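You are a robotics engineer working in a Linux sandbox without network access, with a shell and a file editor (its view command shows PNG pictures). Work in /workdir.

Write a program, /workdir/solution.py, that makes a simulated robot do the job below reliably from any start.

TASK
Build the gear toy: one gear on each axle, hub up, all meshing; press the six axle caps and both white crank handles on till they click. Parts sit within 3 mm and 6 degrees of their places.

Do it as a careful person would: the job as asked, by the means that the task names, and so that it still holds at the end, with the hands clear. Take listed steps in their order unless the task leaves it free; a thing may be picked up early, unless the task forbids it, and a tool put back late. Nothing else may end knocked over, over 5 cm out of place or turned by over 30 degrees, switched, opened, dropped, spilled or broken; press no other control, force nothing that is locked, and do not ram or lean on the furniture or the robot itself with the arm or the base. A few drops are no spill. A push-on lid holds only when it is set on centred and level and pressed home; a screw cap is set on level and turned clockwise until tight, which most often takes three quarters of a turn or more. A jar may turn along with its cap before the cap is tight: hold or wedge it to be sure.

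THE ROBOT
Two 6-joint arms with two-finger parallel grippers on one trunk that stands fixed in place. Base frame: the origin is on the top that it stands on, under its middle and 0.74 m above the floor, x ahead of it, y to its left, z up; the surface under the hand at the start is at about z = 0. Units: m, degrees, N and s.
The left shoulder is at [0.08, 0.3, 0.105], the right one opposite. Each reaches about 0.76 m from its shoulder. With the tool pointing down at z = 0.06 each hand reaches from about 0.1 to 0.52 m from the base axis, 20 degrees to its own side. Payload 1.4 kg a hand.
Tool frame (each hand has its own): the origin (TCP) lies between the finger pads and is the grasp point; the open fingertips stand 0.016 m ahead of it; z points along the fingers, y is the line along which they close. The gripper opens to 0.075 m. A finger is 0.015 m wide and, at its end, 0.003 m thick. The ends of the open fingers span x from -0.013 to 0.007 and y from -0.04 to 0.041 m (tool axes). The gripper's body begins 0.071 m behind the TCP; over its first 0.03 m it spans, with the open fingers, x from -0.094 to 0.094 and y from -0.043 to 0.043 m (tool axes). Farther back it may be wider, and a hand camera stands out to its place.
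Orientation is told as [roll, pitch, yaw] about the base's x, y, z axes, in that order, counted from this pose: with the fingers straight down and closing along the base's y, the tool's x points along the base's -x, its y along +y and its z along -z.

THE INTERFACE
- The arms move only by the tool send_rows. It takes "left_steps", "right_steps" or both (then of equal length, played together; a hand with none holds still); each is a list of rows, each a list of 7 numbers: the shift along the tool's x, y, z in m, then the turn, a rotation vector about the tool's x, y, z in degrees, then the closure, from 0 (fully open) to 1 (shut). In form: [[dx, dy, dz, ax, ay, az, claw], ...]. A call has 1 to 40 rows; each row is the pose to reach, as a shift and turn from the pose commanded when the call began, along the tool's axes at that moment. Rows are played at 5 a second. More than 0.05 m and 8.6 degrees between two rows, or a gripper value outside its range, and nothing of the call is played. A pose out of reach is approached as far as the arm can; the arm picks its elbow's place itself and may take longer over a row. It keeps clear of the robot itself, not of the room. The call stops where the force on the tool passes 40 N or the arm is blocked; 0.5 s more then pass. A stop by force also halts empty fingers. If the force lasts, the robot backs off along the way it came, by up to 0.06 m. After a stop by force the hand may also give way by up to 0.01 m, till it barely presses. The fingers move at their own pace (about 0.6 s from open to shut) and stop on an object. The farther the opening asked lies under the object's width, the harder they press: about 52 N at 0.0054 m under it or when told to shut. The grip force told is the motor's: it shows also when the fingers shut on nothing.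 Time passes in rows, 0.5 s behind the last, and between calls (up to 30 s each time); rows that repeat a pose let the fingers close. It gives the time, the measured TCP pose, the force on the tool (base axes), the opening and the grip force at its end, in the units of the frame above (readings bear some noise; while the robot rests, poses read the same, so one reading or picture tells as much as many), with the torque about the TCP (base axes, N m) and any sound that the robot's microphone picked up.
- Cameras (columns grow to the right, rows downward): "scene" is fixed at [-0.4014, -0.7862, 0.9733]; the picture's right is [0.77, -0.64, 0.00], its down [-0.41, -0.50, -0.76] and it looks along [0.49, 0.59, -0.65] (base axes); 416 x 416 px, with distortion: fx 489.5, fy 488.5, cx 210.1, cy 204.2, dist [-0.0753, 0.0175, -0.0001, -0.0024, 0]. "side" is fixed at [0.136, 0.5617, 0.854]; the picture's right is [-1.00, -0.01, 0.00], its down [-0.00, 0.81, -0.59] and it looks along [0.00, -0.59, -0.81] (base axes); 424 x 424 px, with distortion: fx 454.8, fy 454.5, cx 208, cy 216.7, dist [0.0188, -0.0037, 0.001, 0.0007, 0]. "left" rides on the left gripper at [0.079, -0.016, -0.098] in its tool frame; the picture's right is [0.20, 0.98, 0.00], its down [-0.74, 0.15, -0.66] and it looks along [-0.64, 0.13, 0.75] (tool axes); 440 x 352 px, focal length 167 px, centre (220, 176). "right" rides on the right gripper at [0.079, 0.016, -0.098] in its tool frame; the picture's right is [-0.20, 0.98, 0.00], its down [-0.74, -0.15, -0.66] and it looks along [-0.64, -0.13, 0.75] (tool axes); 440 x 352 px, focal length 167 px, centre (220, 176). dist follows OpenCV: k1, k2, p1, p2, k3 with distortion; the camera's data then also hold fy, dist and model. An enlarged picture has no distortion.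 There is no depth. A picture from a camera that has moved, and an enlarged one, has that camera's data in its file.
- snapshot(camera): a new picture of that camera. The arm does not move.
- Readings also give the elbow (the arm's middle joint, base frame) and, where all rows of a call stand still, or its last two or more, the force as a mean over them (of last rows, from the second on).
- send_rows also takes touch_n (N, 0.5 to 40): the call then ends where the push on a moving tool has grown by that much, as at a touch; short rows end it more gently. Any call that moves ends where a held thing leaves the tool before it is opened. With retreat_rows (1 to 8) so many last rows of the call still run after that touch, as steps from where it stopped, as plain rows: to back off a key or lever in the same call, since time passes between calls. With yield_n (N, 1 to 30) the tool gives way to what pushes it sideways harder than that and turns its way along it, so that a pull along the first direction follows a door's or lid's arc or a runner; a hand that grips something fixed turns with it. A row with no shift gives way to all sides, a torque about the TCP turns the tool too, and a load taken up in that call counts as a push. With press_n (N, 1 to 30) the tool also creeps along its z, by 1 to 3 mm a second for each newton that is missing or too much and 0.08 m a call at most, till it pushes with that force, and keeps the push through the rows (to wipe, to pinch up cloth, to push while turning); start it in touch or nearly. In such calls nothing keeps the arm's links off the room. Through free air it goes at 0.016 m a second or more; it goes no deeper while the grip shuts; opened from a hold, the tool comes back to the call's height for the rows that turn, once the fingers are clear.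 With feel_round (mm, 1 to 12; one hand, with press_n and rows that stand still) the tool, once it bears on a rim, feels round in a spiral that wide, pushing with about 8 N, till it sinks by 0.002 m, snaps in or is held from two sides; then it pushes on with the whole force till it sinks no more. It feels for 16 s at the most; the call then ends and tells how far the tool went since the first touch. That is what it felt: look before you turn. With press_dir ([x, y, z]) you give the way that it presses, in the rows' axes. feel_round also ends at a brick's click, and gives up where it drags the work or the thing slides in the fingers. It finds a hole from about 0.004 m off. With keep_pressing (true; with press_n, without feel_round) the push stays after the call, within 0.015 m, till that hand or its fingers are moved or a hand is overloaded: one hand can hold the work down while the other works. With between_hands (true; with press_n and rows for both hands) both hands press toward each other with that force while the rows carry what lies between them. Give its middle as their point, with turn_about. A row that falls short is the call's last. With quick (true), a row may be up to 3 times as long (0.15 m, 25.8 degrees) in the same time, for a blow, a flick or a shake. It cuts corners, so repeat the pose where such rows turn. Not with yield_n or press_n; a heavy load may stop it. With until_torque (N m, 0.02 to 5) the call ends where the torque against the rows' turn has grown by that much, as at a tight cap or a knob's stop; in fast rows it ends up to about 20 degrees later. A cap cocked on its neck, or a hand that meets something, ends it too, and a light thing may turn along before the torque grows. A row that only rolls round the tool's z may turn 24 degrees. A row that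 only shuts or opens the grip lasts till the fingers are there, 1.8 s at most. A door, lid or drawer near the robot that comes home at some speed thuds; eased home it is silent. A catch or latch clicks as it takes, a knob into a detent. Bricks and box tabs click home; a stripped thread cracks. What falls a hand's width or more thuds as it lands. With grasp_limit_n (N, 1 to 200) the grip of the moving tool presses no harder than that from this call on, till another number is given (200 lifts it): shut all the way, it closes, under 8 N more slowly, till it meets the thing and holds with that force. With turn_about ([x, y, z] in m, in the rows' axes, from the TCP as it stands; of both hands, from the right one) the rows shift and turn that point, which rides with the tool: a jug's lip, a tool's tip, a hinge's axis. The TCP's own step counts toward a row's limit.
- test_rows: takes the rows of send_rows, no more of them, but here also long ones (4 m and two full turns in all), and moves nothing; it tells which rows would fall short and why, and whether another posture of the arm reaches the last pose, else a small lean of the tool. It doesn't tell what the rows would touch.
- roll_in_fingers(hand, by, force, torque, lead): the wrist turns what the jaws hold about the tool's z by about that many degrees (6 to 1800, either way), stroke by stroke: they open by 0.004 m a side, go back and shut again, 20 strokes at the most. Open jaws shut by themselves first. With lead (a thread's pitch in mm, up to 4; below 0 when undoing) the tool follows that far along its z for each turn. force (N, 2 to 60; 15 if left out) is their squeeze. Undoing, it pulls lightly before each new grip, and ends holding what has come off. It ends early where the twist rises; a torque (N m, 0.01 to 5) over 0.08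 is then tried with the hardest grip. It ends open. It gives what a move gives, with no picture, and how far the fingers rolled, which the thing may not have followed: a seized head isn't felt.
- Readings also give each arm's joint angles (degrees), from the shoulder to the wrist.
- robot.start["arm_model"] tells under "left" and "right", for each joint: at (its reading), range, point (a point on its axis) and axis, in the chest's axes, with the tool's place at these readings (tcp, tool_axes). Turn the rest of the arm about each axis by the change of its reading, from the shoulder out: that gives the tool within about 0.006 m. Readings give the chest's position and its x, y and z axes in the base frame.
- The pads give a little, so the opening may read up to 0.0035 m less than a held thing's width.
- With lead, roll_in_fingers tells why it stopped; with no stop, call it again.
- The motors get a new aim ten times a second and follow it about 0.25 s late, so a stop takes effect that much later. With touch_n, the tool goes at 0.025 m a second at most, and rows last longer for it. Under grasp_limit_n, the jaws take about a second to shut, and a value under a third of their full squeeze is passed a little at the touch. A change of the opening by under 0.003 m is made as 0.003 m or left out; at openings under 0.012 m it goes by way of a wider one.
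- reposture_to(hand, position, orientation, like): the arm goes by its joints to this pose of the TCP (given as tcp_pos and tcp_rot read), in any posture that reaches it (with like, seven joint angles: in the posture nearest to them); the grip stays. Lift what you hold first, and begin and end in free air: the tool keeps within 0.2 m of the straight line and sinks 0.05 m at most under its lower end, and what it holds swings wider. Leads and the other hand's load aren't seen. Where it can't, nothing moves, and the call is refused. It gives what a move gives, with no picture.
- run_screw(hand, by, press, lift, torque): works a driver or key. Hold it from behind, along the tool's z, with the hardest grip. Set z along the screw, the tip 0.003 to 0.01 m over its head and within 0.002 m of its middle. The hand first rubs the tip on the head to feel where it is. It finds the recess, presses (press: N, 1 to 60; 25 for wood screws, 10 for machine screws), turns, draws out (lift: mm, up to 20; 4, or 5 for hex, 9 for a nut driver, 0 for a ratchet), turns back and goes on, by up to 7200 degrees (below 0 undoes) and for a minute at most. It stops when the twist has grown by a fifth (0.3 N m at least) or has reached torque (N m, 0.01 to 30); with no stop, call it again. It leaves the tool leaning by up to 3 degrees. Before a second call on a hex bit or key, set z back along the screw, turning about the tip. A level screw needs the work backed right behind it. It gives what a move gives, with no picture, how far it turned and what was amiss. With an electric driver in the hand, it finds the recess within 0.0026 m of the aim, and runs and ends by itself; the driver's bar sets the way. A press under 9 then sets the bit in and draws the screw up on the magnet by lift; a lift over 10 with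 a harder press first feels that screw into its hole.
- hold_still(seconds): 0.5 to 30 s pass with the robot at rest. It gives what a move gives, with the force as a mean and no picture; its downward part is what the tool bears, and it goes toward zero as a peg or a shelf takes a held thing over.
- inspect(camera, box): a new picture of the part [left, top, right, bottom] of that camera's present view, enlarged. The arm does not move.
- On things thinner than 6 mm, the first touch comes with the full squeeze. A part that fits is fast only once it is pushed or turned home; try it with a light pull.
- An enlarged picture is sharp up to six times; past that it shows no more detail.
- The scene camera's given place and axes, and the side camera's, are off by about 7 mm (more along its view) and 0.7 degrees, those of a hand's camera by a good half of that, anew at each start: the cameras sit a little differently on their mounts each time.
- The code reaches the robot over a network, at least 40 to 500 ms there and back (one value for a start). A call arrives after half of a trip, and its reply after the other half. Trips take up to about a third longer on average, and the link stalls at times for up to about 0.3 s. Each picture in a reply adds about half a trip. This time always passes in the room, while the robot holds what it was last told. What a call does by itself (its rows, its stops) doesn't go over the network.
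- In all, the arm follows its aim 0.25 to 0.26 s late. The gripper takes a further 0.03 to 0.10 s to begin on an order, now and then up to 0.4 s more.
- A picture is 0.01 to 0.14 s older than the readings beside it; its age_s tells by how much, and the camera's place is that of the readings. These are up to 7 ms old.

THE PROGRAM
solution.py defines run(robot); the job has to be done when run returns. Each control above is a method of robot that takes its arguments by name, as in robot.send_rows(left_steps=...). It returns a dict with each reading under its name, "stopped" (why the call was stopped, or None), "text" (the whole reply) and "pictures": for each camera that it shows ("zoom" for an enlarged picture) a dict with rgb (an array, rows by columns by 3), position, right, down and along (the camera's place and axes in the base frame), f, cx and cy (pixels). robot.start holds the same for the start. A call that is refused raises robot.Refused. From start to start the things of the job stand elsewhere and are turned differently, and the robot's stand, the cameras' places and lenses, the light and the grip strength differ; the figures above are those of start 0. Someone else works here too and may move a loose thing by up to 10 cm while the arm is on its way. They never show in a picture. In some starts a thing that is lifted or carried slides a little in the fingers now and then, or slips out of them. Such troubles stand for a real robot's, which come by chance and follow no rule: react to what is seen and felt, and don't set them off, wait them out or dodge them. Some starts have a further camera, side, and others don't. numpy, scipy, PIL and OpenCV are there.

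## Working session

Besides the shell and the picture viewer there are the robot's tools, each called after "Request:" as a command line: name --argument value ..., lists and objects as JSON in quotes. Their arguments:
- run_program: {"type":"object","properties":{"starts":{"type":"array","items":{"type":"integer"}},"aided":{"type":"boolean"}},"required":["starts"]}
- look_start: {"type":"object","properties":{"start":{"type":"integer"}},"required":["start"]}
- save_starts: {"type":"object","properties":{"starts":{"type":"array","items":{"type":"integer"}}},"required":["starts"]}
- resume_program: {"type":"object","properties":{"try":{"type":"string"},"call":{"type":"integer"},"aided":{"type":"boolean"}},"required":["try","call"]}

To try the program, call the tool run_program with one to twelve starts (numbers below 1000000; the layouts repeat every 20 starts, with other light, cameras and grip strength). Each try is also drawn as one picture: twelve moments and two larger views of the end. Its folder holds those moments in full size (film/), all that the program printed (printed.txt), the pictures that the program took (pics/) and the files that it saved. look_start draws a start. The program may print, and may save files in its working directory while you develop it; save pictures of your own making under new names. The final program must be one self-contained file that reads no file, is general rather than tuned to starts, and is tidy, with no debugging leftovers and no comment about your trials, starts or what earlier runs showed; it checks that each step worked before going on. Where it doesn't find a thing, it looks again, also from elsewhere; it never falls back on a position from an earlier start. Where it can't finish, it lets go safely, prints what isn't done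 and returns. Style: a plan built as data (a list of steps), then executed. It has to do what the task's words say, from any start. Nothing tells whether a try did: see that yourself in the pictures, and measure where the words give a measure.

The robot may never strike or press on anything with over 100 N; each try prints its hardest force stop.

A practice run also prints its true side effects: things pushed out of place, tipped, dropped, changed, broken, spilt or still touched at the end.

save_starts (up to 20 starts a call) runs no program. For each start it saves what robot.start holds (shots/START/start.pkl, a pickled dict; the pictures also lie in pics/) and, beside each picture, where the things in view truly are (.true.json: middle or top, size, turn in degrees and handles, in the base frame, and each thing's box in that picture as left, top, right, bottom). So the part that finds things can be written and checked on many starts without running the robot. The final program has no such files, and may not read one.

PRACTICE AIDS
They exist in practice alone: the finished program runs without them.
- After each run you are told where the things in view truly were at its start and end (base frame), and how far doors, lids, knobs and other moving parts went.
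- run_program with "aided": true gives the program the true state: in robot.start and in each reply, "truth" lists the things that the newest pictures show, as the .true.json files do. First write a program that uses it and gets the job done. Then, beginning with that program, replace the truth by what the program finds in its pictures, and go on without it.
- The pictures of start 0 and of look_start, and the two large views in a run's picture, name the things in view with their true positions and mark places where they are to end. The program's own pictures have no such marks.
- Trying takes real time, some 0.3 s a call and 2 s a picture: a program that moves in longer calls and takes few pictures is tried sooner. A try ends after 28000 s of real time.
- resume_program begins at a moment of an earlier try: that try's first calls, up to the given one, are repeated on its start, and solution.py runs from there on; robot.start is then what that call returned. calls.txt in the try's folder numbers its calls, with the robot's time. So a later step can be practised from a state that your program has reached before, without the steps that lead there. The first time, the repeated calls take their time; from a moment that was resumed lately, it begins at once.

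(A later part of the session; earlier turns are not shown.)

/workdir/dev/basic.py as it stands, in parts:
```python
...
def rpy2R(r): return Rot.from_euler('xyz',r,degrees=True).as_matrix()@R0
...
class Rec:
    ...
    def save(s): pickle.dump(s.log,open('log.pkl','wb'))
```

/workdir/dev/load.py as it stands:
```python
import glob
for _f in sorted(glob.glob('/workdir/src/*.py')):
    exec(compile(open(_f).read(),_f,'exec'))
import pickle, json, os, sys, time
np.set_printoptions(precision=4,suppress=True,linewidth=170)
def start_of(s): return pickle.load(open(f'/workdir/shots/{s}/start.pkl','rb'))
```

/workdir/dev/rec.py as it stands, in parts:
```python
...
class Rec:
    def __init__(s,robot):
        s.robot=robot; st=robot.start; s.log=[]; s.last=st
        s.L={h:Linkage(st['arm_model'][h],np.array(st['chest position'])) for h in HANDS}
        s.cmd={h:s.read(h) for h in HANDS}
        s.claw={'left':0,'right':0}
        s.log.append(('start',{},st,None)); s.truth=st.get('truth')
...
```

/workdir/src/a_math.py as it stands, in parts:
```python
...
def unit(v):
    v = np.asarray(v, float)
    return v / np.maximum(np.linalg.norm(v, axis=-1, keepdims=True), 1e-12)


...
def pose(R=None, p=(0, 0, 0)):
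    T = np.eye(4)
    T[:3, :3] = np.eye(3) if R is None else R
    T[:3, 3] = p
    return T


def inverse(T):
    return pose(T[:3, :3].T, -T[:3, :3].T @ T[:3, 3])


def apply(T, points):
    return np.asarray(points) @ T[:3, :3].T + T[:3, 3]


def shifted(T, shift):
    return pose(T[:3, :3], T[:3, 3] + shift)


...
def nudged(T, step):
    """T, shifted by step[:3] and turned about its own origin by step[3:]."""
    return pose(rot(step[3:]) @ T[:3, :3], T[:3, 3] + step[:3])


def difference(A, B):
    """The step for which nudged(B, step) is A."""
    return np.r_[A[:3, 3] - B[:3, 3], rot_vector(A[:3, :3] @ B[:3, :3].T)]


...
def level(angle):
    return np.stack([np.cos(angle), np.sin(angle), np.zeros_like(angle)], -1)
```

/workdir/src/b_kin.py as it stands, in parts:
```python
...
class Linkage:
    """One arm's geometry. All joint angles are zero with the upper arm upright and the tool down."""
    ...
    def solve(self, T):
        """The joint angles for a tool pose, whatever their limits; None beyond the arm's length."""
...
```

Request:
run_program --starts '[0,15,3]' --aided true

```text
start 0: the program ran to its end; ended at 210 s after 237 calls; force stops 0; side effects: none; picture: runs/005_start0/film.png
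truly, at the start (base frame, m): gear toy base middle [0.34, -0.04, 0.037], turned -90.0 degrees; toy gear middle [0.425, -0.328, 0.022], turned 0.0 degrees; toy gear middle [0.275, 0.17, 0.022], turned -40.0 degrees; toy gear middle [0.266, -0.251, 0.022], turned -24.0 degrees; toy gear middle [0.397, 0.285, 0.022], turned -106.0 degrees; toy gear middle [0.255, -0.361, 0.022], turned 138.0 degrees; toy gear middle [0.3, 0.27, 0.022], turned 160.0 degrees; axle cap middle [0.212, 0.226, 0.016], turned 139.0 degrees; axle cap middle [0.152, 0.049, 0.007], turned -131.0 degrees; axle cap middle [0.093, 0.009, 0.007], turned 107.0 degrees; axle cap middle [0.113, -0.109, 0.007], turned 41.0 degrees; axle cap middle [0.043, -0.152, 0.007], turned 62.0 degrees; axle cap middle [0.132, 0.013, 0.007], turned 53.0 degrees; crank handle middle [0.541, -0.192, 0.007], turned 155.0 degrees; crank handle middle [0.42, -0.252, 0.016], turned 103.0 degrees; folded red t-shirt middle [0.28, 0.485, 0.031], turned -89.0 degrees
truly, at the end (base frame, m): gear toy base middle [0.34, -0.04, 0.037], turned -90.0 degrees; toy gear middle [0.425, -0.328, 0.022], turned 0.0 degrees; toy gear middle [0.275, 0.17, 0.022], turned -40.0 degrees; toy gear middle [0.266, -0.251, 0.022], turned -24.0 degrees; toy gear middle [0.397, 0.285, 0.022], turned -106.0 degrees; toy gear middle [0.255, -0.361, 0.022], turned 138.0 degrees; toy gear middle [0.3, 0.27, 0.022], turned 160.0 degrees; axle cap middle [0.212, 0.226, 0.016], turned 139.0 degrees; axle cap middle [0.152, 0.049, 0.007], turned -131.0 degrees; axle cap middle [0.093, 0.009, 0.007], turned 107.0 degrees; axle cap middle [0.113, -0.109, 0.007], turned 41.0 degrees; axle cap middle [0.043, -0.152, 0.007], turned 62.0 degrees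; axle cap middle [0.132, 0.013, 0.007], turned 53.0 degrees; crank handle middle [0.541, -0.192, 0.007], turned 155.0 degrees; crank handle middle [0.42, -0.252, 0.016], turned 103.0 degrees; kit board middle [0.32, -0.04, 0.005], turned -90.0 degrees
no box toy gear
no box toy gear
no box toy gear
STOP None ['time: 21.1', "right hand out of reach, approached as far as the arm can: row 6 (row 6: the arm would meet the robot's body; short by 0.012 m and 4.0 degrees)"]
no box toy gear
no box toy gear
STOP None ['time: 24.9', "right hand out of reach, approached as far as the arm can: row 7 (row 7: the arm would meet the robot's body; short by 0.012 m and 5.0 degrees)"]
no box toy gear
unreachable [ 0.5527 -0.1913  0.0935]
no box crank handle
no box crank handle
no box crank handle
no box toy gear
no box toy gear
no box toy gear
no box toy gear
no box toy gear
STOP None ['time: 87.1', "left hand out of reach, approached as far as the arm can: row 6 (row 6: the arm would meet the robot's body; short by 0.003 m and 1.0 degrees)"]
no box toy gear
no box axle cap
no box axle cap
no box axle cap
no box axle cap
no box axle cap
no box axle cap

start 15: the program ran to its end; ended at 331 s after 239 calls; force stops 0; side effects: none; picture: runs/005_start15/film.png
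truly, at the start (base frame, m): gear toy base middle [0.389, 0.069, 0.037], turned -91.0 degrees; toy gear middle [0.423, -0.259, 0.022], turned 25.0 degrees; toy gear middle [0.327, 0.279, 0.022], turned -41.0 degrees; toy gear middle [0.32, -0.15, 0.022], turned 9.0 degrees; toy gear middle [0.515, 0.376, 0.022], turned 166.0 degrees; toy gear middle [0.302, -0.292, 0.022], turned 15.0 degrees; toy gear middle [0.326, 0.415, 0.022], turned -128.0 degrees; axle cap middle [0.243, 0.271, 0.016], turned 86.0 degrees; axle cap middle [0.182, 0.221, 0.007], turned -1.0 degrees; axle cap middle [0.192, -0.047, 0.009], turned 81.0 degrees; axle cap middle [0.183, -0.015, 0.007], turned -43.0 degrees; axle cap middle [0.255, -0.013, 0.016], turned -26.0 degrees; axle cap middle [0.28, 0.029, 0.016], turned -76.0 degrees; crank handle middle [0.397, 0.275, 0.016], turned -30.0 degrees; crank handle middle [0.533, -0.039, 0.007], turned 1.0 degrees; blue t-shirt middle [0.364, -0.483, 0.032], its own corners (two of the hem, then the upper outer ends) [[0.359, -0.404, 0.001], [0.369, -0.476, 0.001], [0.266, -0.533, 0.001], [0.441, -0.428, 0.001]], the middle of its top edge [0.342, -0.567, 0.005], 20% lying open
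truly, at the end (base frame, m): gear toy base middle [0.389, 0.069, 0.037], turned -91.0 degrees; toy gear middle [0.423, -0.259, 0.022], turned 25.0 degrees; toy gear middle [0.327, 0.279, 0.022], turned -41.0 degrees; toy gear middle [0.32, -0.15, 0.022], turned 9.0 degrees; toy gear middle [0.515, 0.376, 0.022], turned 166.0 degrees; toy gear middle [0.302, -0.292, 0.022], turned 15.0 degrees; toy gear middle [0.326, 0.415, 0.022], turned -128.0 degrees; axle cap middle [0.243, 0.271, 0.016], turned 86.0 degrees; axle cap middle [0.182, 0.221, 0.007], turned -1.0 degrees; axle cap middle [0.192, -0.047, 0.009], turned 81.0 degrees; axle cap middle [0.183, -0.015, 0.007], turned -43.0 degrees; axle cap middle [0.255, -0.013, 0.016], turned -26.0 degrees; axle cap middle [0.28, 0.029, 0.016], turned -76.0 degrees; crank handle middle [0.397, 0.275, 0.016], turned -30.0 degrees; crank handle middle [0.533, -0.039, 0.007], turned 1.0 degrees; kit board middle [0.369, 0.069, 0.005], turned -91.0 degrees
no box toy gear
no box toy gear
no box toy gear
no box toy gear
no box toy gear
STOP None ['time: 39.1', "right hand out of reach, approached as far as the arm can: row 6 (row 6: the arm would meet the robot's body; short by 0.007 m and 2.0 degrees)"]
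no box toy gear
no box axle cap
no box axle cap
no box axle cap
no box axle cap
no box axle cap
no box axle cap
unreachable [ 0.548  -0.0405  0.093 ]
no box crank handle
no box toy gear
STOP None ['time: 148.4', "left hand out of reach, approached as far as the arm can: row 7 (row 7: the arm would meet the robot's body; short by 0.005 m and 2.0 degrees)"]
no box toy gear
unreachable [0.5278 0.3743 0.1084]
no box toy gear
no box toy gear
no box toy gear
no box axle cap
no box axle cap
no box crank handle
no box crank handle

start 3: the program ran to its end; ended at 213 s after 239 calls; force stops 0; side effects: none; picture: runs/005_start3/film.png
truly, at the start (base frame, m): gear toy base middle [0.39, -0.09, 0.037], turned -90.0 degrees; toy gear middle [0.506, -0.362, 0.022], turned 36.0 degrees; toy gear middle [0.368, 0.131, 0.022], turned -35.0 degrees; toy gear middle [0.325, -0.31, 0.022], turned 10.0 degrees; toy gear middle [0.48, 0.185, 0.022], turned 29.0 degrees; toy gear middle [0.353, -0.432, 0.022], turned 168.0 degrees; toy gear middle [0.344, 0.256, 0.022], turned -39.0 degrees; axle cap middle [0.271, 0.265, 0.016], turned 103.0 degrees; axle cap middle [0.204, 0.103, 0.011], turned -51.0 degrees; axle cap middle [0.218, -0.196, 0.016], turned -12.0 degrees; axle cap middle [0.219, -0.132, 0.016], turned 162.0 degrees; axle cap middle [0.237, -0.071, 0.016], turned -1.0 degrees; axle cap middle [0.284, -0.079, 0.016], turned 72.0 degrees; crank handle middle [0.49, -0.037, 0.016], turned 1.0 degrees; crank handle middle [0.522, -0.016, 0.015], turned -90.0 degrees; folded red t-shirt middle [0.33, 0.435, 0.031], turned -89.0 degrees
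truly, at the end (base frame, m): gear toy base middle [0.39, -0.09, 0.037], turned -90.0 degrees; toy gear middle [0.506, -0.362, 0.022], turned 36.0 degrees; toy gear middle [0.319, 0.164, 0.022], turned -32.0 degrees; toy gear middle [0.325, -0.31, 0.022], turned 10.0 degrees; toy gear middle [0.48, 0.185, 0.022], turned 30.0 degrees; toy gear middle [0.353, -0.432, 0.022], turned 168.0 degrees; toy gear middle [0.344, 0.256, 0.022], turned -39.0 degrees; axle cap middle [0.271, 0.265, 0.016], turned 103.0 degrees; axle cap middle [0.204, 0.103, 0.011], turned -51.0 degrees; axle cap middle [0.218, -0.196, 0.016], turned -12.0 degrees; axle cap middle [0.219, -0.132, 0.016], turned 162.0 degrees; axle cap middle [0.237, -0.071, 0.016], turned -1.0 degrees; axle cap middle [0.284, -0.079, 0.016], turned 72.0 degrees; crank handle middle [0.49, -0.037, 0.016], turned 1.0 degrees; crank handle middle [0.522, -0.016, 0.015], turned -90.0 degrees; kit board middle [0.37, -0.09, 0.005], turned -90.0 degrees
unreachable [ 0.5181 -0.3648  0.1084]
no box toy gear
no box toy gear
STOP None ['time: 19.3', "right hand out of reach, approached as far as the arm can: row 7 (row 7: the arm would meet the robot's body; short by 0.006 m and 2.0 degrees)"]
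no box toy gear
no box toy gear
no box toy gear
no box axle cap
STOP None ['time: 29.6', "right hand out of reach, approached as far as the arm can: row 6 (row 6: the arm would meet the robot's body; short by 0.014 m and 5.0 degrees)"]
no box axle cap
no box axle cap
no box axle cap
no box axle cap
no box axle cap
unreachable [ 0.4991 -0.0286  0.1024]
no box crank handle
unreachable [ 0.5295 -0.0044  0.1012]
no box crank handle
no box toy gear
no box toy gear
unreachable [0.4911 0.1804 0.1085]
no box toy gear
no box toy gear
no box toy gear
no box axle cap
STOP None ['time: 102.1', "left hand out of reach, approached as far as the arm can: row 6 (row 6: the arm would meet the robot's body; short by 0.011 m and 4.0 degrees)"]
no box axle cap
no box axle cap
STOP None ['time: 106.6', "left hand out of reach, approached as far as the arm can: row 7 (row 7: the arm would meet the robot's body; short by 0.014 m and 5.0 degrees)"]
no box axle cap
```

```bash
cd /workdir/dev; cat > t1.py <<'EOF'
from load import *
from basic import rpy2R
log=pickle.load(open('/workdir/runs/005_start0/log.pkl','rb'))
for n,k,r,x in log:
    if n=='snapshot': print(str(r['truth'])[:700]); break
for n,k,r,x in log:
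    if n=='inspect': print(str(r['truth'])[:300]); break
G=None
for n,k,r,x in log:
    if x and x['tag']=='fing' and r['pictures']['zoom']['f']<200: print(x['state'][k['camera']+'_finger_gap'],x['state'][k['camera']+'_grasp_force'],end='; ')
    if x and x['tag']=='step':
        T=pose(rpy2R(r['right_tcp_rot']),r['right_tcp_pos']); C=x['cmd']['right']
        if G is None: G=shifted(C,-X*MM); print()
        print((C-G)[:3,3].round(4)*1000,np.round((T-G)[:3,3]*1000,1),np.round(difference(T,C)[3:]/DEG,1),r['right_wrist_force'],r['time'])
from PIL import Image
ims=[r['pictures']['zoom']['rgb'] for n,k,r,x in log if x and x['tag']=='grip']+[r['pictures']['zoom']['rgb'] for n,k,r,x in log if x and x['tag']=='fing'][0:10:3]
ims=[cv2.resize(i,None,fx=1.3,fy=1.3,interpolation=cv2.INTER_CUBIC) for i in ims]
Image.fromarray(np.vstack([np.hstack(ims[:3]),np.hstack(ims[3:6])])).save('../view/a.png')
EOF
python3 t1.py | cut -c1-700 | awk 'NR<=3 || NR%2==0'
```

```text
[{'name': 'gear toy base', 'centre': [0.34, -0.04, 0.037], 'size': [0.324, 0.136, 0.057], 'yaw': -90.0, 'tilt': 0, 'foot_top_z': [0.009, 0.066]}, {'name': 'toy gear', 'centre': [0.425, -0.328, 0.022], 'size': [0.078, 0.078, 0.026], 'yaw': 0.0, 'tilt': 0, 'foot_top_z': [0.009, 0.035]}, {'name': 'toy gear', 'centre': [0.275, 0.17, 0.022], 'size': [0.038, 0.038, 0.026], 'yaw': -40.0, 'tilt': 0, 'foot_top_z': [0.009, 0.035]}, {'name': 'toy gear', 'centre': [0.266, -0.251, 0.022], 'size': [0.054, 0.054, 0.026], 'yaw': -24.0, 'tilt': 0, 'foot_top_z': [0.009, 0.035]}, {'name': 'toy gear', 'centre': [0.397, 0.285, 0.022], 'size': [0.07, 0.07, 0.026], 'yaw': -106.0, 'tilt': 0, 'foot_top_z': [0.009, 0
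[{'name': 'gear toy base', 'centre': [0.34, -0.04, 0.037], 'size': [0.324, 0.136, 0.057], 'yaw': -90.0, 'tilt': 0, 'foot_top_z': [0.009, 0.066]}, {'name': 'toy gear', 'centre': [0.425, -0.328, 0.022], 'size': [0.078, 0.078, 0.026], 'yaw': 0.0, 'tilt': 0, 'foot_top_z': [0.009, 0.035]}, {'name': 'toy 
0.075 0.1; 0.038 0.1; 0.019 0.1; 0.0 40.5; 0.075 0.1; 0.075 0.1; 0.038 0.1; 0.019 0.1; 0.0 39.9; 0.075 0.1; 
[1. 0. 0.] [ 0.4 -5.  -6.3] [-0.1  0.9 -1. ] [-1.6, -1.7, -0.4] 156.0
[3. 0. 0.] [ 1.7 -5.1 -6.6] [-0.2  0.9 -0.8] [-1.7, -0.5, -0.5] 158.0
[5. 0. 0.] [ 4.6 -3.7 -6.5] [-0.2  0.6 -0.7] [-1.9, -1.1, -1.6] 159.9
[5. 0. 0.] [ 5.5 -2.7 -6.6] [-0.   0.5 -0.7] [-0.9, -1.4, -0.5] 161.8
[3. 0. 0.] [ 5.  -1.8 -6.5] [-0.   0.5 -0.6] [0.8, 0.6, 0.1] 163.7
[1. 0. 0.] [ 4.7 -1.8 -6.6] [-0.1  0.6 -0.5] [1.6, 1.1, 1.5] 165.7
[-1.  0.  0.] [ 1.8 -2.9 -9.8] [-0.4  1.  -0.4] [2.9, 2.4, 1.3] 167.6
[-3.  0.  0.] [  0.   -2.4 -10. ] [-0.5  1.1 -0.3] [2.5, 1.9, 0.4] 169.4
[-5.  0.  0.] [-2.2 -2.7 -9.9] [-0.5  1.1 -0.1] [2.3, 1.3, 0.8] 171.3
[0. 0. 0.] [ 0.3 -2.7 -7.7] [-0.2  0.7 -0.3] [-1.0, -0.9, -1.2] 173.3
[0. 2. 0.] [ 0.3 -2.1 -7.7] [-0.2  0.7 -0.2] [-1.4, -1.5, -1.2] 175.2
[0. 4. 0.] [-0.4 -1.1 -7.6] [-0.2  0.6 -0.1] [-1.5, -1.4, -0.5] 177.2
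[0. 6. 0.] [-0.5  0.7 -6.9] [-0.1  0.6 -0. ] [-2.8, -3.2, -1.6] 179.1
[0. 4. 0.] [ 0.2 -0.1 -6.5] [-0.1  0.6 -0.1] [-2.2, -1.8, -1.4] 181.0
[0. 2. 0.] [ 1.1 -0.9 -6.5] [-0.   0.5 -0.3] [-0.8, -0.2, -0.5] 182.9
[0. 0. 0.] [ 1.1 -0.9 -6.5] [-0.   0.5 -0.3] [-0.7, -0.3, 0.1] 184.8
[ 0. -2.  0.] [ 2.  -2.1 -6.4] [-0.   0.5 -0.4] [0.4, 1.2, 1.1] 186.7
[ 0. -4.  0.] [ 1.9 -4.6 -8.8] [-0.3  0.8 -0.5] [1.4, 1.0, 0.0] 188.6
[ 0. -6.  0.] [  1.9  -7.  -10.3] [-0.6  1.  -0.6] [1.7, 1.3, 0.3] 190.6
[0. 0. 1.] [  0.5  -4.9 -10.3] [-0.5  0.9 -0.4] [-2.0, -1.7, -0.9] 192.5
[0. 0. 3.] [ 1.8 -3.3 -7.9] [-0.2  0.6 -0.3] [-1.2, -1.3, -1.5] 194.4
[0. 0. 5.] [ 1.8 -3.  -5.1] [-0.2  0.6 -0.3] [0.2, -0.3, -0.4] 196.3
[0. 0. 5.] [ 2.1 -3.  -3.6] [-0.2  0.5 -0.3] [-0.7, -1.3, -1.4] 198.2
[0. 0. 3.] [ 2.2 -3.  -3.6] [-0.2  0.5 -0.3] [0.4, 0.5, -0.1] 200.1
[0. 0. 1.] [ 2.2 -3.  -3.6] [-0.2  0.5 -0.3] [0.9, 1.0, 1.0] 202.0
[ 0.  0. -1.] [ 3.4 -1.9 -4.6] [ 0.   0.3 -0.3] [-0.1, 0.6, 0.8] 203.9
[ 0.  0. -3.] [ 3.3 -2.3 -6. ] [ 0.   0.3 -0.3] [0.6, 1.1, 1.1] 205.8
[ 0.  0. -5.] [  1.8  -3.4 -10.1] [-0.2  0.6 -0.3] [1.1, 0.6, 0.4] 207.7
[0. 0. 0.] [ 1.8 -3.6 -8.8] [-0.3  0.7 -0.3] [-1.1, -1.3, -1.4] 209.6
```

View /workdir/view/a.png

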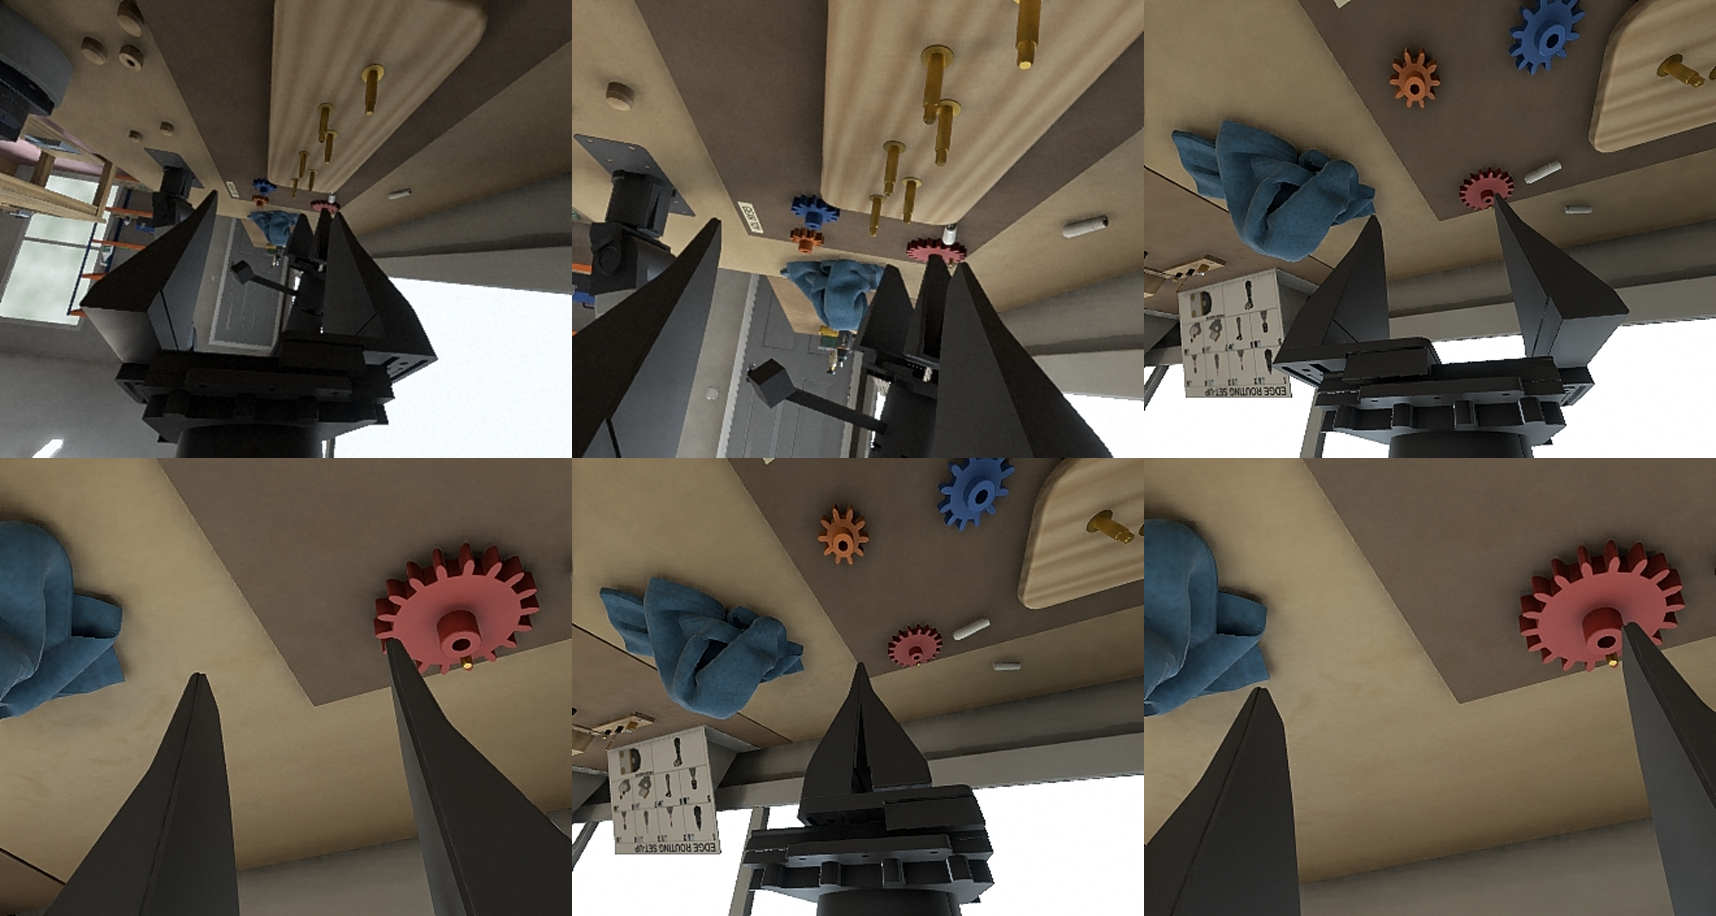

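```bash
cd /workdir/dev; cat > t2.py <<'EOF'
from load import *
from basic import rpy2R
W=(np.array([(1390,767),(1440,785),(1485,754),(1542,768),(1585,746),(1633,767)])-[1200,600])/1.35
C=(np.array([(1325,710),(1727,648),(1685,808),(1382,836)])-[1200,600])/1.35
H=cv2.getPerspectiveTransform(C.astype('f4'),np.array([(162,-68),(-162,-68),(-162,68),(162,68)],'f4'))
A=cv2.perspectiveTransform(W[None].astype('f4'),H)[0]; print(A,np.linalg.norm(np.diff(A,axis=0),axis=1))
log=pickle.load(open('/workdir/runs/005_start0/log.pkl','rb'))
d=log[0][2]; l=Linkage(d['arm_model']['right'],np.array(d['chest position']))
S=[(l.solve(x['cmd']['right']),l.solve(pose(rpy2R(r['right_tcp_rot']),r['right_tcp_pos']))) for n,k,r,x in log if x and x['tag']=='step']
S=np.array(S)/DEG; S-=S[0,0]
im=np.full((1200,1500,3),255,'u1')
for j in range(6):
    for c,col in ((0,(0,0,255)),(1,(255,0,0))):
        v=S[:,c,j]-np.mean(S[:,c,j]); pts=np.c_[np.arange(len(v))*26+10,100+200*j-v*70].astype('i4'); cv2.polylines(im,[pts],False,col,1)
    cv2.putText(im,'j%d mean err %.2f'%(j,np.mean(S[:,1,j]-S[:,0,j])),(10,200*j+20),0,0.6,(0,0,0))
cv2.imwrite('../view/a.png',im)
ims=[r['pictures']['zoom']['rgb'] for n,k,r,x in log if x and x['tag']=='base' and r['pictures']['zoom']['f']>700][:6]
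ims=[cv2.resize(i,None,fx=1.3,fy=1.3,interpolation=cv2.INTER_CUBIC) for i in ims]
cv2.imwrite('../view/b.png',np.vstack([np.hstack(ims[:3]),np.hstack(ims[3:6])])[...,::-1])
EOF
python3 t2.py
```

```text
[[ 123.0079  -10.4799]
 [  78.9818   13.9608]
 [  28.8382  -11.6601]
 [ -22.6867    8.4297]
 [ -61.8736   -7.667 ]
 [-106.1057   17.685 ]] [50.3552 56.31   55.3029 42.3642 50.9824]
```

View /workdir/view/a.png

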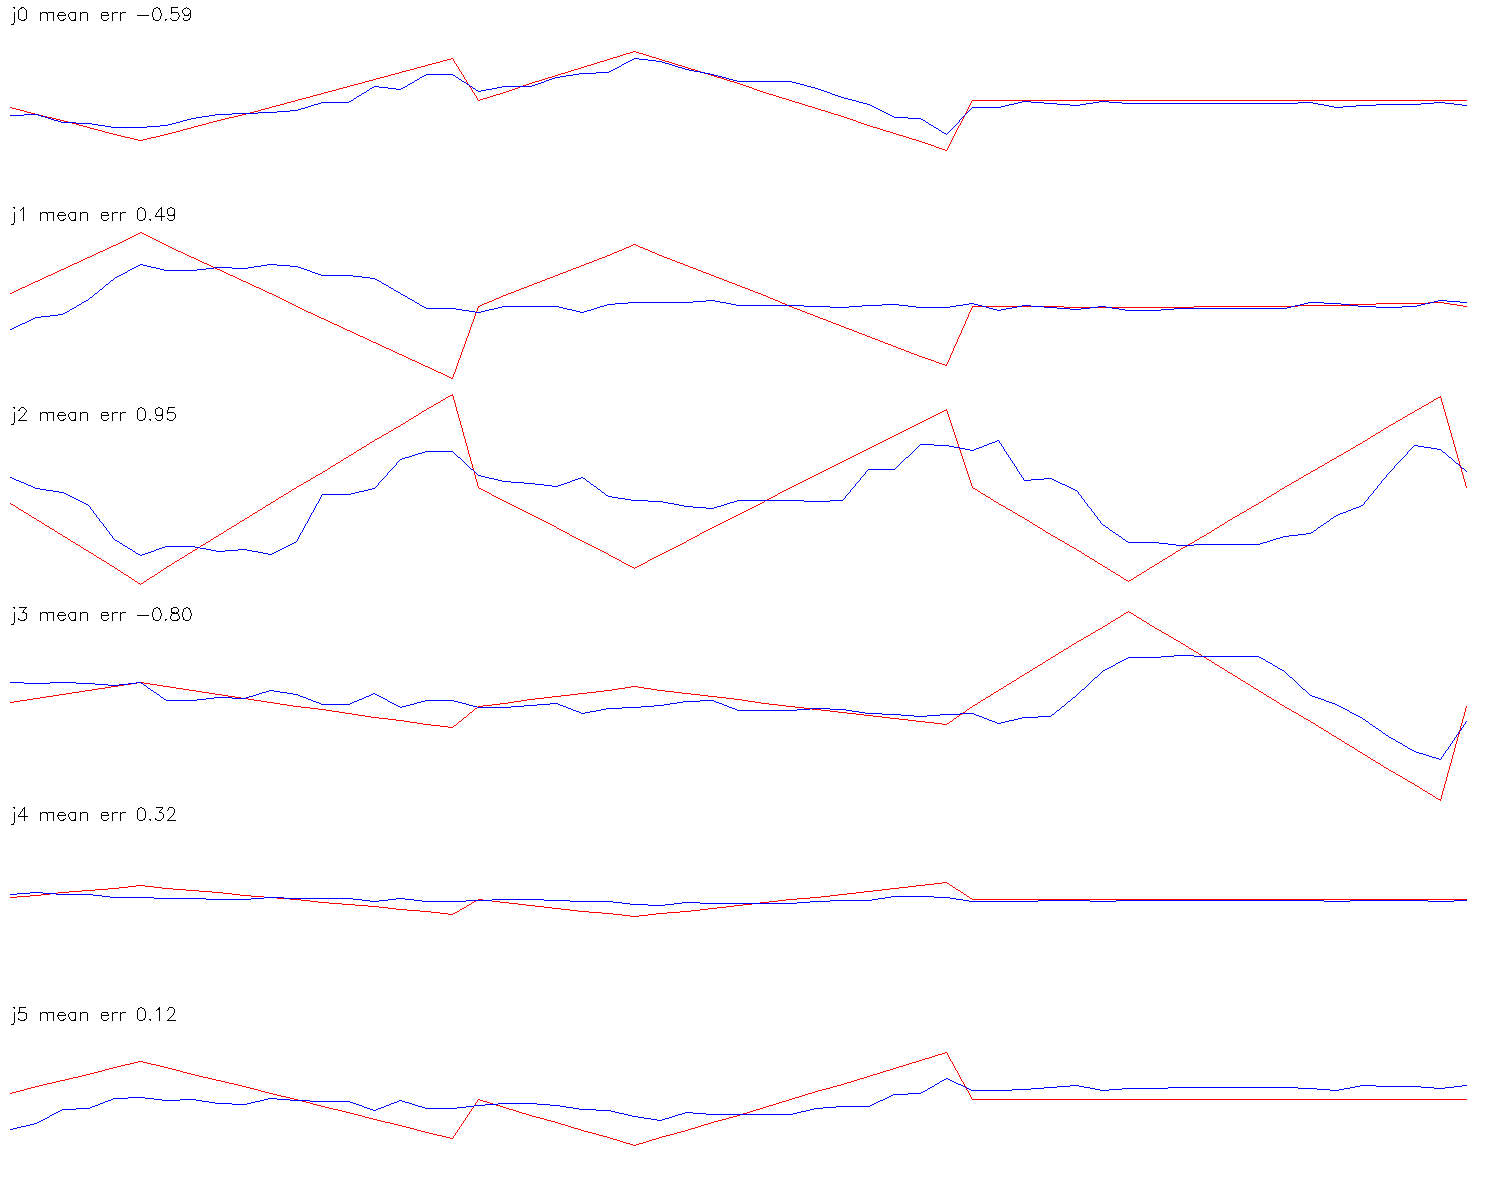

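View /workdir/view/b.png

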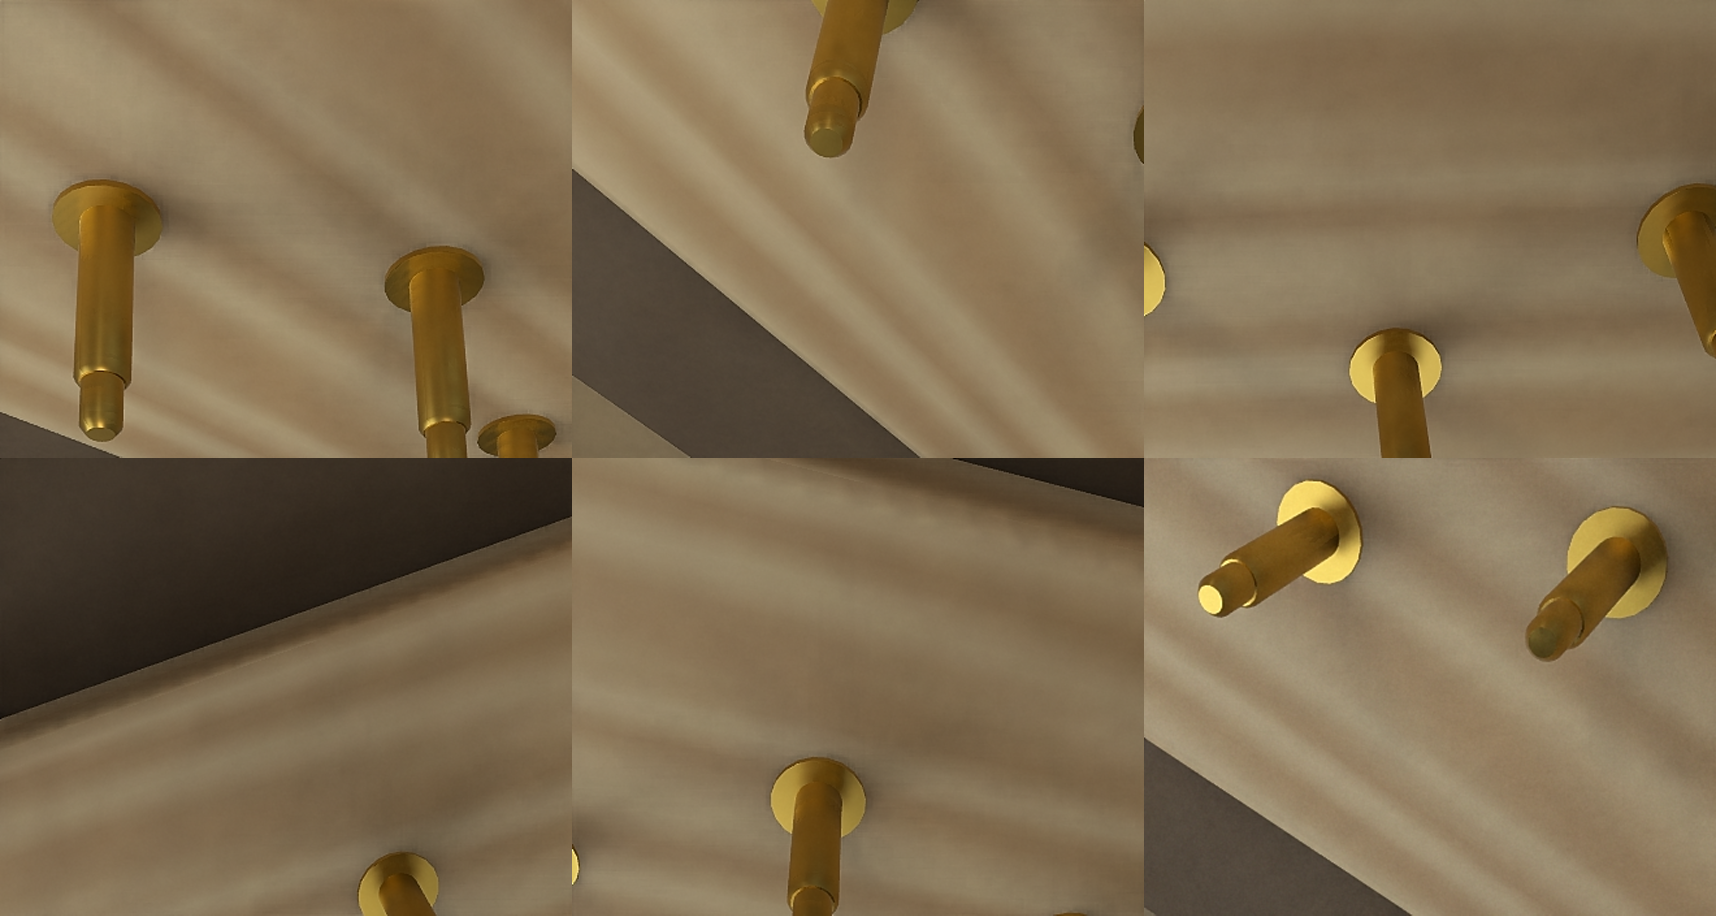

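```bash
cd /workdir; cat > src/c_shapes.py <<'EOF'


# ---------------------------------------------------------------- shapes of the parts

class Shape:
    """The edges that a camera can see of a thing, and the upright cylinders that make it opaque.

    A profile lists (offset, height, crease) in mm from below to above; crease is the weight of
    an edge that shows by shading alone.
    """

    def __init__(self):
        self.rims = np.zeros((0, 15))
        self.flanks = np.zeros((0, 8))
        self.solids = np.zeros((0, 5))

    def sweep(self, spine, normals, steps, profile, at=(0, 0)):
        """Adds the rims of a profile that is drawn along a level outline."""
        profile = np.array(profile, float)
        along = unit(np.diff(profile[:, :2], axis=0))
        outward = np.c_[normals, np.zeros(len(normals))]
        faces = [outward * rise - Z * run for run, rise in along]
        for k in range(1, len(profile) - 1):
            offset, height, crease = profile[k]
            points = (np.c_[spine + at, np.full(len(spine), height)] + outward * offset) * MM
            convex = along[k - 1, 0] * along[k, 1] - along[k - 1, 1] * along[k, 0] > -1e-6
            extra = np.c_[steps * MM, np.full(len(spine), crease), np.full(len(spine), convex)]
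            self.rims = np.vstack([self.rims, np.c_[points, np.cross(Z, outward), faces[k - 1], faces[k], extra]])
        return self

    def lathe(self, profile, at=(0, 0), count=40):
        """Adds a body of revolution."""
        ring = level(np.arange(count) * 2 * np.pi / count)[:, :2]
        for k in range(1, len(profile) - 1):
            steps = np.full(count, 2 * np.pi * profile[k][0] / count)
            self.sweep(0 * ring, ring, steps, profile[k - 1:k + 2], at)
        for (r0, z0, _), (r1, z1, _) in zip(profile, profile[1:]):
            if z1 > z0:
                length = np.hypot(r1 - r0, z1 - z0)
                pieces = int(round(abs(z1 - z0) + 0.3)) or 1
                for share, side in itertools.product((np.arange(pieces) + 0.5) / pieces, (-1, 1)):
                    sizes = np.array([*at, r0 + share * (r1 - r0), z0 + share * (z1 - z0), length / pieces]) * MM
                    self.flanks = np.vstack([self.flanks, [*sizes, (z1 - z0) / length, (r0 - r1) / length, side]])
                self.solid(min(r0, r1), z0, z1, at)
        return self

    def solid(self, radius, bottom, top, at=(0, 0)):
        self.solids = np.vstack([self.solids, np.array([*at, radius, bottom, top]) * MM])
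        return self

    def contours(self, eye):
        """Points, tangents, lengths and weights of the edges; the weight is 0 where one faces away."""
        points, tangents, below, above = np.split(self.rims[:, :12], 4, axis=1)
        steps, crease, convex = self.rims[:, 12:].T
        sees_below, sees_above = ((eye - points) * below).sum(1) > 0, ((eye - points) * above).sum(1) > 0
        weights = np.where(sees_below & sees_above, crease, (sees_below ^ sees_above) * convex)
        cx, cy, radius, height, lengths, rise, inward, side = self.flanks.T
        dx, dy = eye[0] - cx, eye[1] - cy
        cosine = (radius - inward * (eye[2] - height) / rise) / np.maximum(np.hypot(dx, dy), 1e-9)
        outward = level(np.arctan2(dy, dx) + side * np.arccos(np.clip(cosine, -1, 1)))
        return (np.vstack([points, np.c_[cx, cy, height] + outward * radius[:, None]]),
                np.vstack([tangents, Z * rise[:, None] - outward * inward[:, None]]),
                np.r_[steps, lengths], np.r_[weights, np.abs(cosine) < 0.98])

    def hides(self, points, eye, grow):
        """Which points (in this shape's frame) lie behind its solids, made larger by grow."""
        cx, cy, radius, bottom, top = (column[None] for column in self.solids.T)
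        ray = eye - points
        dx, dy, dz = (ray[:, [i]] for i in range(3))
        px, py, pz = points[:, [0]] - cx, points[:, [1]] - cy, points[:, [2]]
        a, b = np.maximum(dx * dx + dy * dy, 1e-12), px * dx + py * dy
        room = b * b - a * (px * px + py * py - (radius + grow) ** 2)
        half = np.sqrt(np.maximum(room, 0))
        dz = np.where(np.abs(dz) < 1e-9, 1e-9, dz)
        low, high = (bottom + 0.05 * MM - pz) / dz, (top + min(grow, 0) / 4 - pz) / dz
        enter = np.maximum(np.maximum((-b - half) / a, np.minimum(low, high)), 1e-3)
        leave = np.minimum(np.minimum((-b + half) / a, np.maximum(low, high)), 1)
        return ((room > 0) & (enter < leave)).any(1)


def closed_outline(corners, step):
    """Evenly spaced points, outward normals and lengths along a counter-clockwise polygon."""
    points, normals, lengths = [], [], []
    for a, b in zip(corners, np.roll(corners, -1, axis=0)):
        pieces = max(1, int(round(np.linalg.norm(b - a) / step)))
        for k in range(pieces):
            points.append(a + (b - a) * (k + 0.5) / pieces)
            normals.append(unit([b[1] - a[1], a[0] - b[0]]))
            lengths.append(np.linalg.norm(b - a) / pieces)
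    return np.array(points), np.array(normals), np.array(lengths)


def rounded_rectangle(length, width, radius):
    corners = []
    for k, signs in enumerate([(1, 1), (-1, 1), (-1, -1), (1, -1)]):
        arc = level((k + np.linspace(0, 1, 9)) * np.pi / 2)[:, :2] * radius
        corners += list(np.array(signs) * [length / 2 - radius, width / 2 - radius] + arc)
    return np.array(corners)
EOF
cat > src/d_vision.py <<'EOF'


# ---------------------------------------------------------------- fitting shapes to pictures

OPPONENT_COLOURS = np.array([[1 / 3, 1 / 3, 1 / 3], [0.7, -0.7, 0.0], [0.4, 0.4, -0.8]], np.float32)


class View:
    """A picture, and the place of its camera."""

    def __init__(self, picture, camera):
        self.rgb = np.asarray(picture["rgb"])
        self.f = float(picture["f"])
        self.centre = np.array([picture["cx"], picture["cy"]], float) - 0.5
        self.camera = camera
        self.size = np.array(self.rgb.shape[1::-1])
        self.covered = np.zeros(self.rgb.shape[:2], np.uint8)
        self.tones = cv2.GaussianBlur(self.rgb.astype(np.float32) @ OPPONENT_COLOURS.T, (0, 0), 0.7)
        self.grain = 1.5 * float(np.median(np.linalg.norm(self.tones[::3, 2:] - self.tones[::3, :-2], axis=2))) / 2

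    @property
    def eye(self):
        return self.camera[:3, 3]

    def project(self, points):
        local = apply(inverse(self.camera), points)
        depth = np.maximum(local[..., 2], 1e-3)
        return self.centre + self.f * local[..., :2] / depth[..., None], depth

    def rays(self, pixels):
        flat = (np.asarray(pixels, float) - self.centre) / self.f
        return unit(np.concatenate([flat, np.ones_like(flat[..., :1])], -1) @ self.camera[:3, :3].T)

    def on_plane(self, pixels, height):
        rays = self.rays(pixels)
        return self.eye + rays * ((height - self.eye[2]) / np.minimum(rays[..., 2], -1e-3))[..., None]

    def shows(self, pixels, margin=2):
        inside = ((pixels >= margin) & (pixels <= self.size - 1 - margin)).all(-1)
        column, row = np.moveaxis(np.clip(np.round(pixels), 0, self.size - 1).astype(int), -1, 0)
        return inside & (self.covered[row, column] == 0)

    def sample(self, pixels):
        grid = pixels.reshape(-1, pixels.shape[-2], 2).astype(np.float32)
        values = cv2.remap(self.tones, grid, None, cv2.INTER_LINEAR, borderMode=cv2.BORDER_REPLICATE)
        return values.reshape(*pixels.shape[:-1], 3)

    def edges_across(self, pixels, normals, reach, keep=3):
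        """The clearest edges on the line through each pixel: their offsets, and their clearness from 0 to 1."""
        stride = max(1.0, reach / 12)
        offsets = np.arange(-np.ceil(reach / stride) - 2, np.ceil(reach / stride) + 3) * stride
        line = pixels[:, None] + normals[:, None] * offsets[:, None]
        aside = 1.3 * normals[:, None, ::-1] * [1, -1]
        left, right = self.sample(line - aside), self.sample(line + aside)
        tones = (left + right + self.sample(line)) / 3
        change = np.linalg.norm(tones[:, 2:] - tones[:, :-2], axis=2) / 2
        lengthwise = np.linalg.norm(left - right, axis=2)[:, 2:-2] / 2.6 * stride
        before, peak, after = change[:, :-2], change[:, 1:-1], change[:, 2:]
        floor = 1.3 * self.grain + 0.012 * tones[:, 2:-2, 0] + lengthwise
        clear = peak ** 2 / (peak ** 2 + floor ** 2) * ((peak > before) & (peak >= after))
        fine = 0.5 * (before - after) / np.minimum(before - 2 * peak + after, -1e-6)
        best = np.argsort(-clear * peak, axis=1)[:, :keep]
        found = np.take_along_axis(offsets[2:-2] + np.clip(fine, -0.5, 0.5) * stride, best, 1)
        peak = np.take_along_axis(peak, best, 1)
        return found, np.take_along_axis(clear, best, 1) * (peak / np.maximum(peak[:, :1], 1e-6)).clip(0, 1) ** 0.5


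@dataclass
class Trace:
    """The visible edges of a shape in one view."""
    index: np.ndarray
    points: np.ndarray
    pixels: np.ndarray
    normals: np.ndarray
    weights: np.ndarray


def trace(shape, T, view, others=()):
    eye = apply(inverse(T), view.eye)
    points, tangents, lengths, weights = shape.contours(eye)
    index = np.flatnonzero(weights > 0)
    pixels, depth = view.project(apply(T, points[index]))
    index = index[view.shows(pixels) & (depth > 0.02)]
    index = index[~shape.hides(points[index], eye, -0.2 * MM)]
    for other, place in others:
        into = inverse(place)
        index = index[~other.hides(apply(into @ T, points[index]), apply(into, view.eye), 0.4 * MM)]
    pixels = view.project(apply(T, points[index]))[0]
    along = view.project(apply(T, points[index] + tangents[index] * lengths[index, None]))[0] - pixels
    spacing = np.linalg.norm(along, axis=1)
    return Trace(index, points[index], pixels, unit(along)[:, ::-1] * [1, -1], weights[index] * np.minimum(spacing / 3, 1))


@dataclass
class Fit:
    """A pose found in pictures. support is the number of edge samples that agree, share their part of all."""
    pose: np.ndarray
    support: float = 0.0
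    share: float = 0.0
    information: np.ndarray = field(default_factory=lambda: np.zeros((6, 6)))

    @property
    def position(self):
        return self.pose[:3, 3]

    @property
    def axis(self):
        return self.pose[:3, 2]


def spread(shift, turn):
    """The information of a guess that is off by about so many mm and degrees, along and about the base's axes."""
    return np.diag(1 / np.r_[np.broadcast_to(shift, 3) * MM, np.broadcast_to(turn, 3) * DEG] ** 2)


def fit(shape, guess, views, doubt, reaches=(12, 6, 3), others=(), anchor=None):
    """Moves a shape until its edges lie on those of the pictures, held by doubt toward the anchor."""
    T, anchor = guess, guess if anchor is None else anchor
    result = Fit(T)
    for reach in reaches:
        matches = []
        for view in views:
            seen = trace(shape, T, view, others)
            if len(seen.index):
                matches.append((view, seen, *view.edges_across(seen.pixels, seen.normals, reach)))
        if not matches:
            return Fit(T)
        for slack in reach * np.array([0.8, 0.55, 0.4, 0.3]):
            information, pull, support, total = np.zeros((6, 6)), np.zeros(6), 0.0, 0.0
            for view, seen, offsets, clear in matches:
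                world = apply(T, seen.points)
                pixels, depth = view.project(world)
                misses = offsets - ((pixels - seen.pixels) * seen.normals).sum(1)[:, None]
                trust = clear * np.exp(-0.5 * (misses / slack) ** 2)
                pick = np.arange(len(world)), trust.argmax(1)
                weights = trust[pick] * seen.weights
                lens = np.c_[view.f * seen.normals, -((pixels - view.centre) * seen.normals).sum(1)]
                gradient = lens @ view.camera[:3, :3].T / depth[:, None]
                J = np.c_[gradient, np.cross(world - T[:3, 3], gradient)]
                information += J.T @ (J * weights[:, None]) / slack ** 2
                pull += J.T @ (weights * misses[pick]) / slack ** 2
                support, total = support + weights.sum(), total + seen.weights.sum()
            step = np.linalg.solve(information + doubt, pull + doubt @ difference(anchor, T))
            T = nudged(T, step)
            result = Fit(T, support, support / max(total, 1e-9), information)
    return result
EOF
cat > dev/vis.py <<'EOF'
from load import *
from basic import rpy2R
def cam_of(p): 
    R=np.array([p['right'],p['down'],p['along']]).T; u,_,vt=np.linalg.svd(R); return pose(u@vt,p['position'])
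def draw(view,items,scale=2,others=()):
    im=cv2.resize(view.rgb,None,fx=scale,fy=scale,interpolation=cv2.INTER_CUBIC).copy()
    for sh,T in items:
        t=trace(sh,T,view,[o for o in others if o[0] is not sh])
        for p,w in zip(t.pixels,t.weights):
            q=np.round((p+0.5)*scale-0.5).astype(int); im[q[1]:q[1]+2,q[0]:q[0]+2]=(0,255,255)
    return im
def sheet(ims,name,cols=3,labels=None,width=None):
    ims=[i.copy() for i in ims]
    if width: ims=[cv2.resize(i,(width,int(width*i.shape[0]/i.shape[1])),interpolation=cv2.INTER_AREA if width<i.shape[1] else cv2.INTER_CUBIC) for i in ims]
    if labels:
        for i,l in zip(ims,labels): cv2.putText(i,str(l),(4,16),0,0.55,(0,0,0),3); cv2.putText(i,str(l),(4,16),0,0.55,(255,255,0),1)
    h=max(i.shape[0] for i in ims); w=max(i.shape[1] for i in ims); rows=-(-len(ims)//cols)
    W=np.zeros((rows*h,cols*w,3),'u1')
    for k,i in enumerate(ims): W[k//cols*h:k//cols*h+i.shape[0],k%cols*w:k%cols*w+i.shape[1]]=i
    cv2.imwrite('/workdir/view/'+name+'.png',W[...,::-1])
def groups(run,tag):
    """pictures taken at one posture"""
    log=pickle.load(open(f'/workdir/runs/{run}/log.pkl','rb')); out=[]; last=None
    for n,k,r,x in log:
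        if n in('inspect','snapshot') and x['tag']==tag:
            p=list(r['pictures'].values())[0]
            if last!=x['state']['time']: out.append(dict(hand=k['camera'],views=[],state=x['state'],truth=r.get('truth'),start=log[0][2],run=run)); last=x['state']['time']
            out[-1]['views'].append(View(p,cam_of(p)))
    return out
def true_pose(t): return pose(rot(Z*t['yaw']*DEG),t['centre'])
EOF
cat > dev/t3.py <<'EOF'
from vis import *
G=groups('005_start0','base')
A=np.array([(123,-10.5),(79,14),(29,-11.6),(-22.7,8.4),(-62,-7.7),(-106,17.7)])
def base(A,bw=324,bh=136,cr=20,th=18,er=3,wr=8,wt=1,sr=4,sh=28,tr=3,ht=38,ch=1,c2=1):
    s=Shape()
    s.sweep(*closed_outline(rounded_rectangle(bw,bh,cr),3),[(-9,-th,0),(-er,-th,0),(0,-th+er,0),(0,-er,0),(-er*.3,-er*.3,0),(-er,0,0),(-9,0,0)])
    for a in A: s.lathe([(0,0,0),(wr,0,1),(wr,wt,0.0),(sr,wt,0),(sr,sh-c2,0),(tr,sh,0),(tr,ht-ch,0),(tr-ch,ht,0),(0,ht,0)],a,24)
    return s
S=base(A)
ims=[]
for g in G[:6]:
    t=g['truth'][0]; T=true_pose(t); T[2,3]=0.028
    v=g['views'][0]
    ims.append(draw(v,[(S,T)],1.3))
sheet(ims,'a')
EOF
cd dev; python3 t3.py
```

```text
(no output)
```

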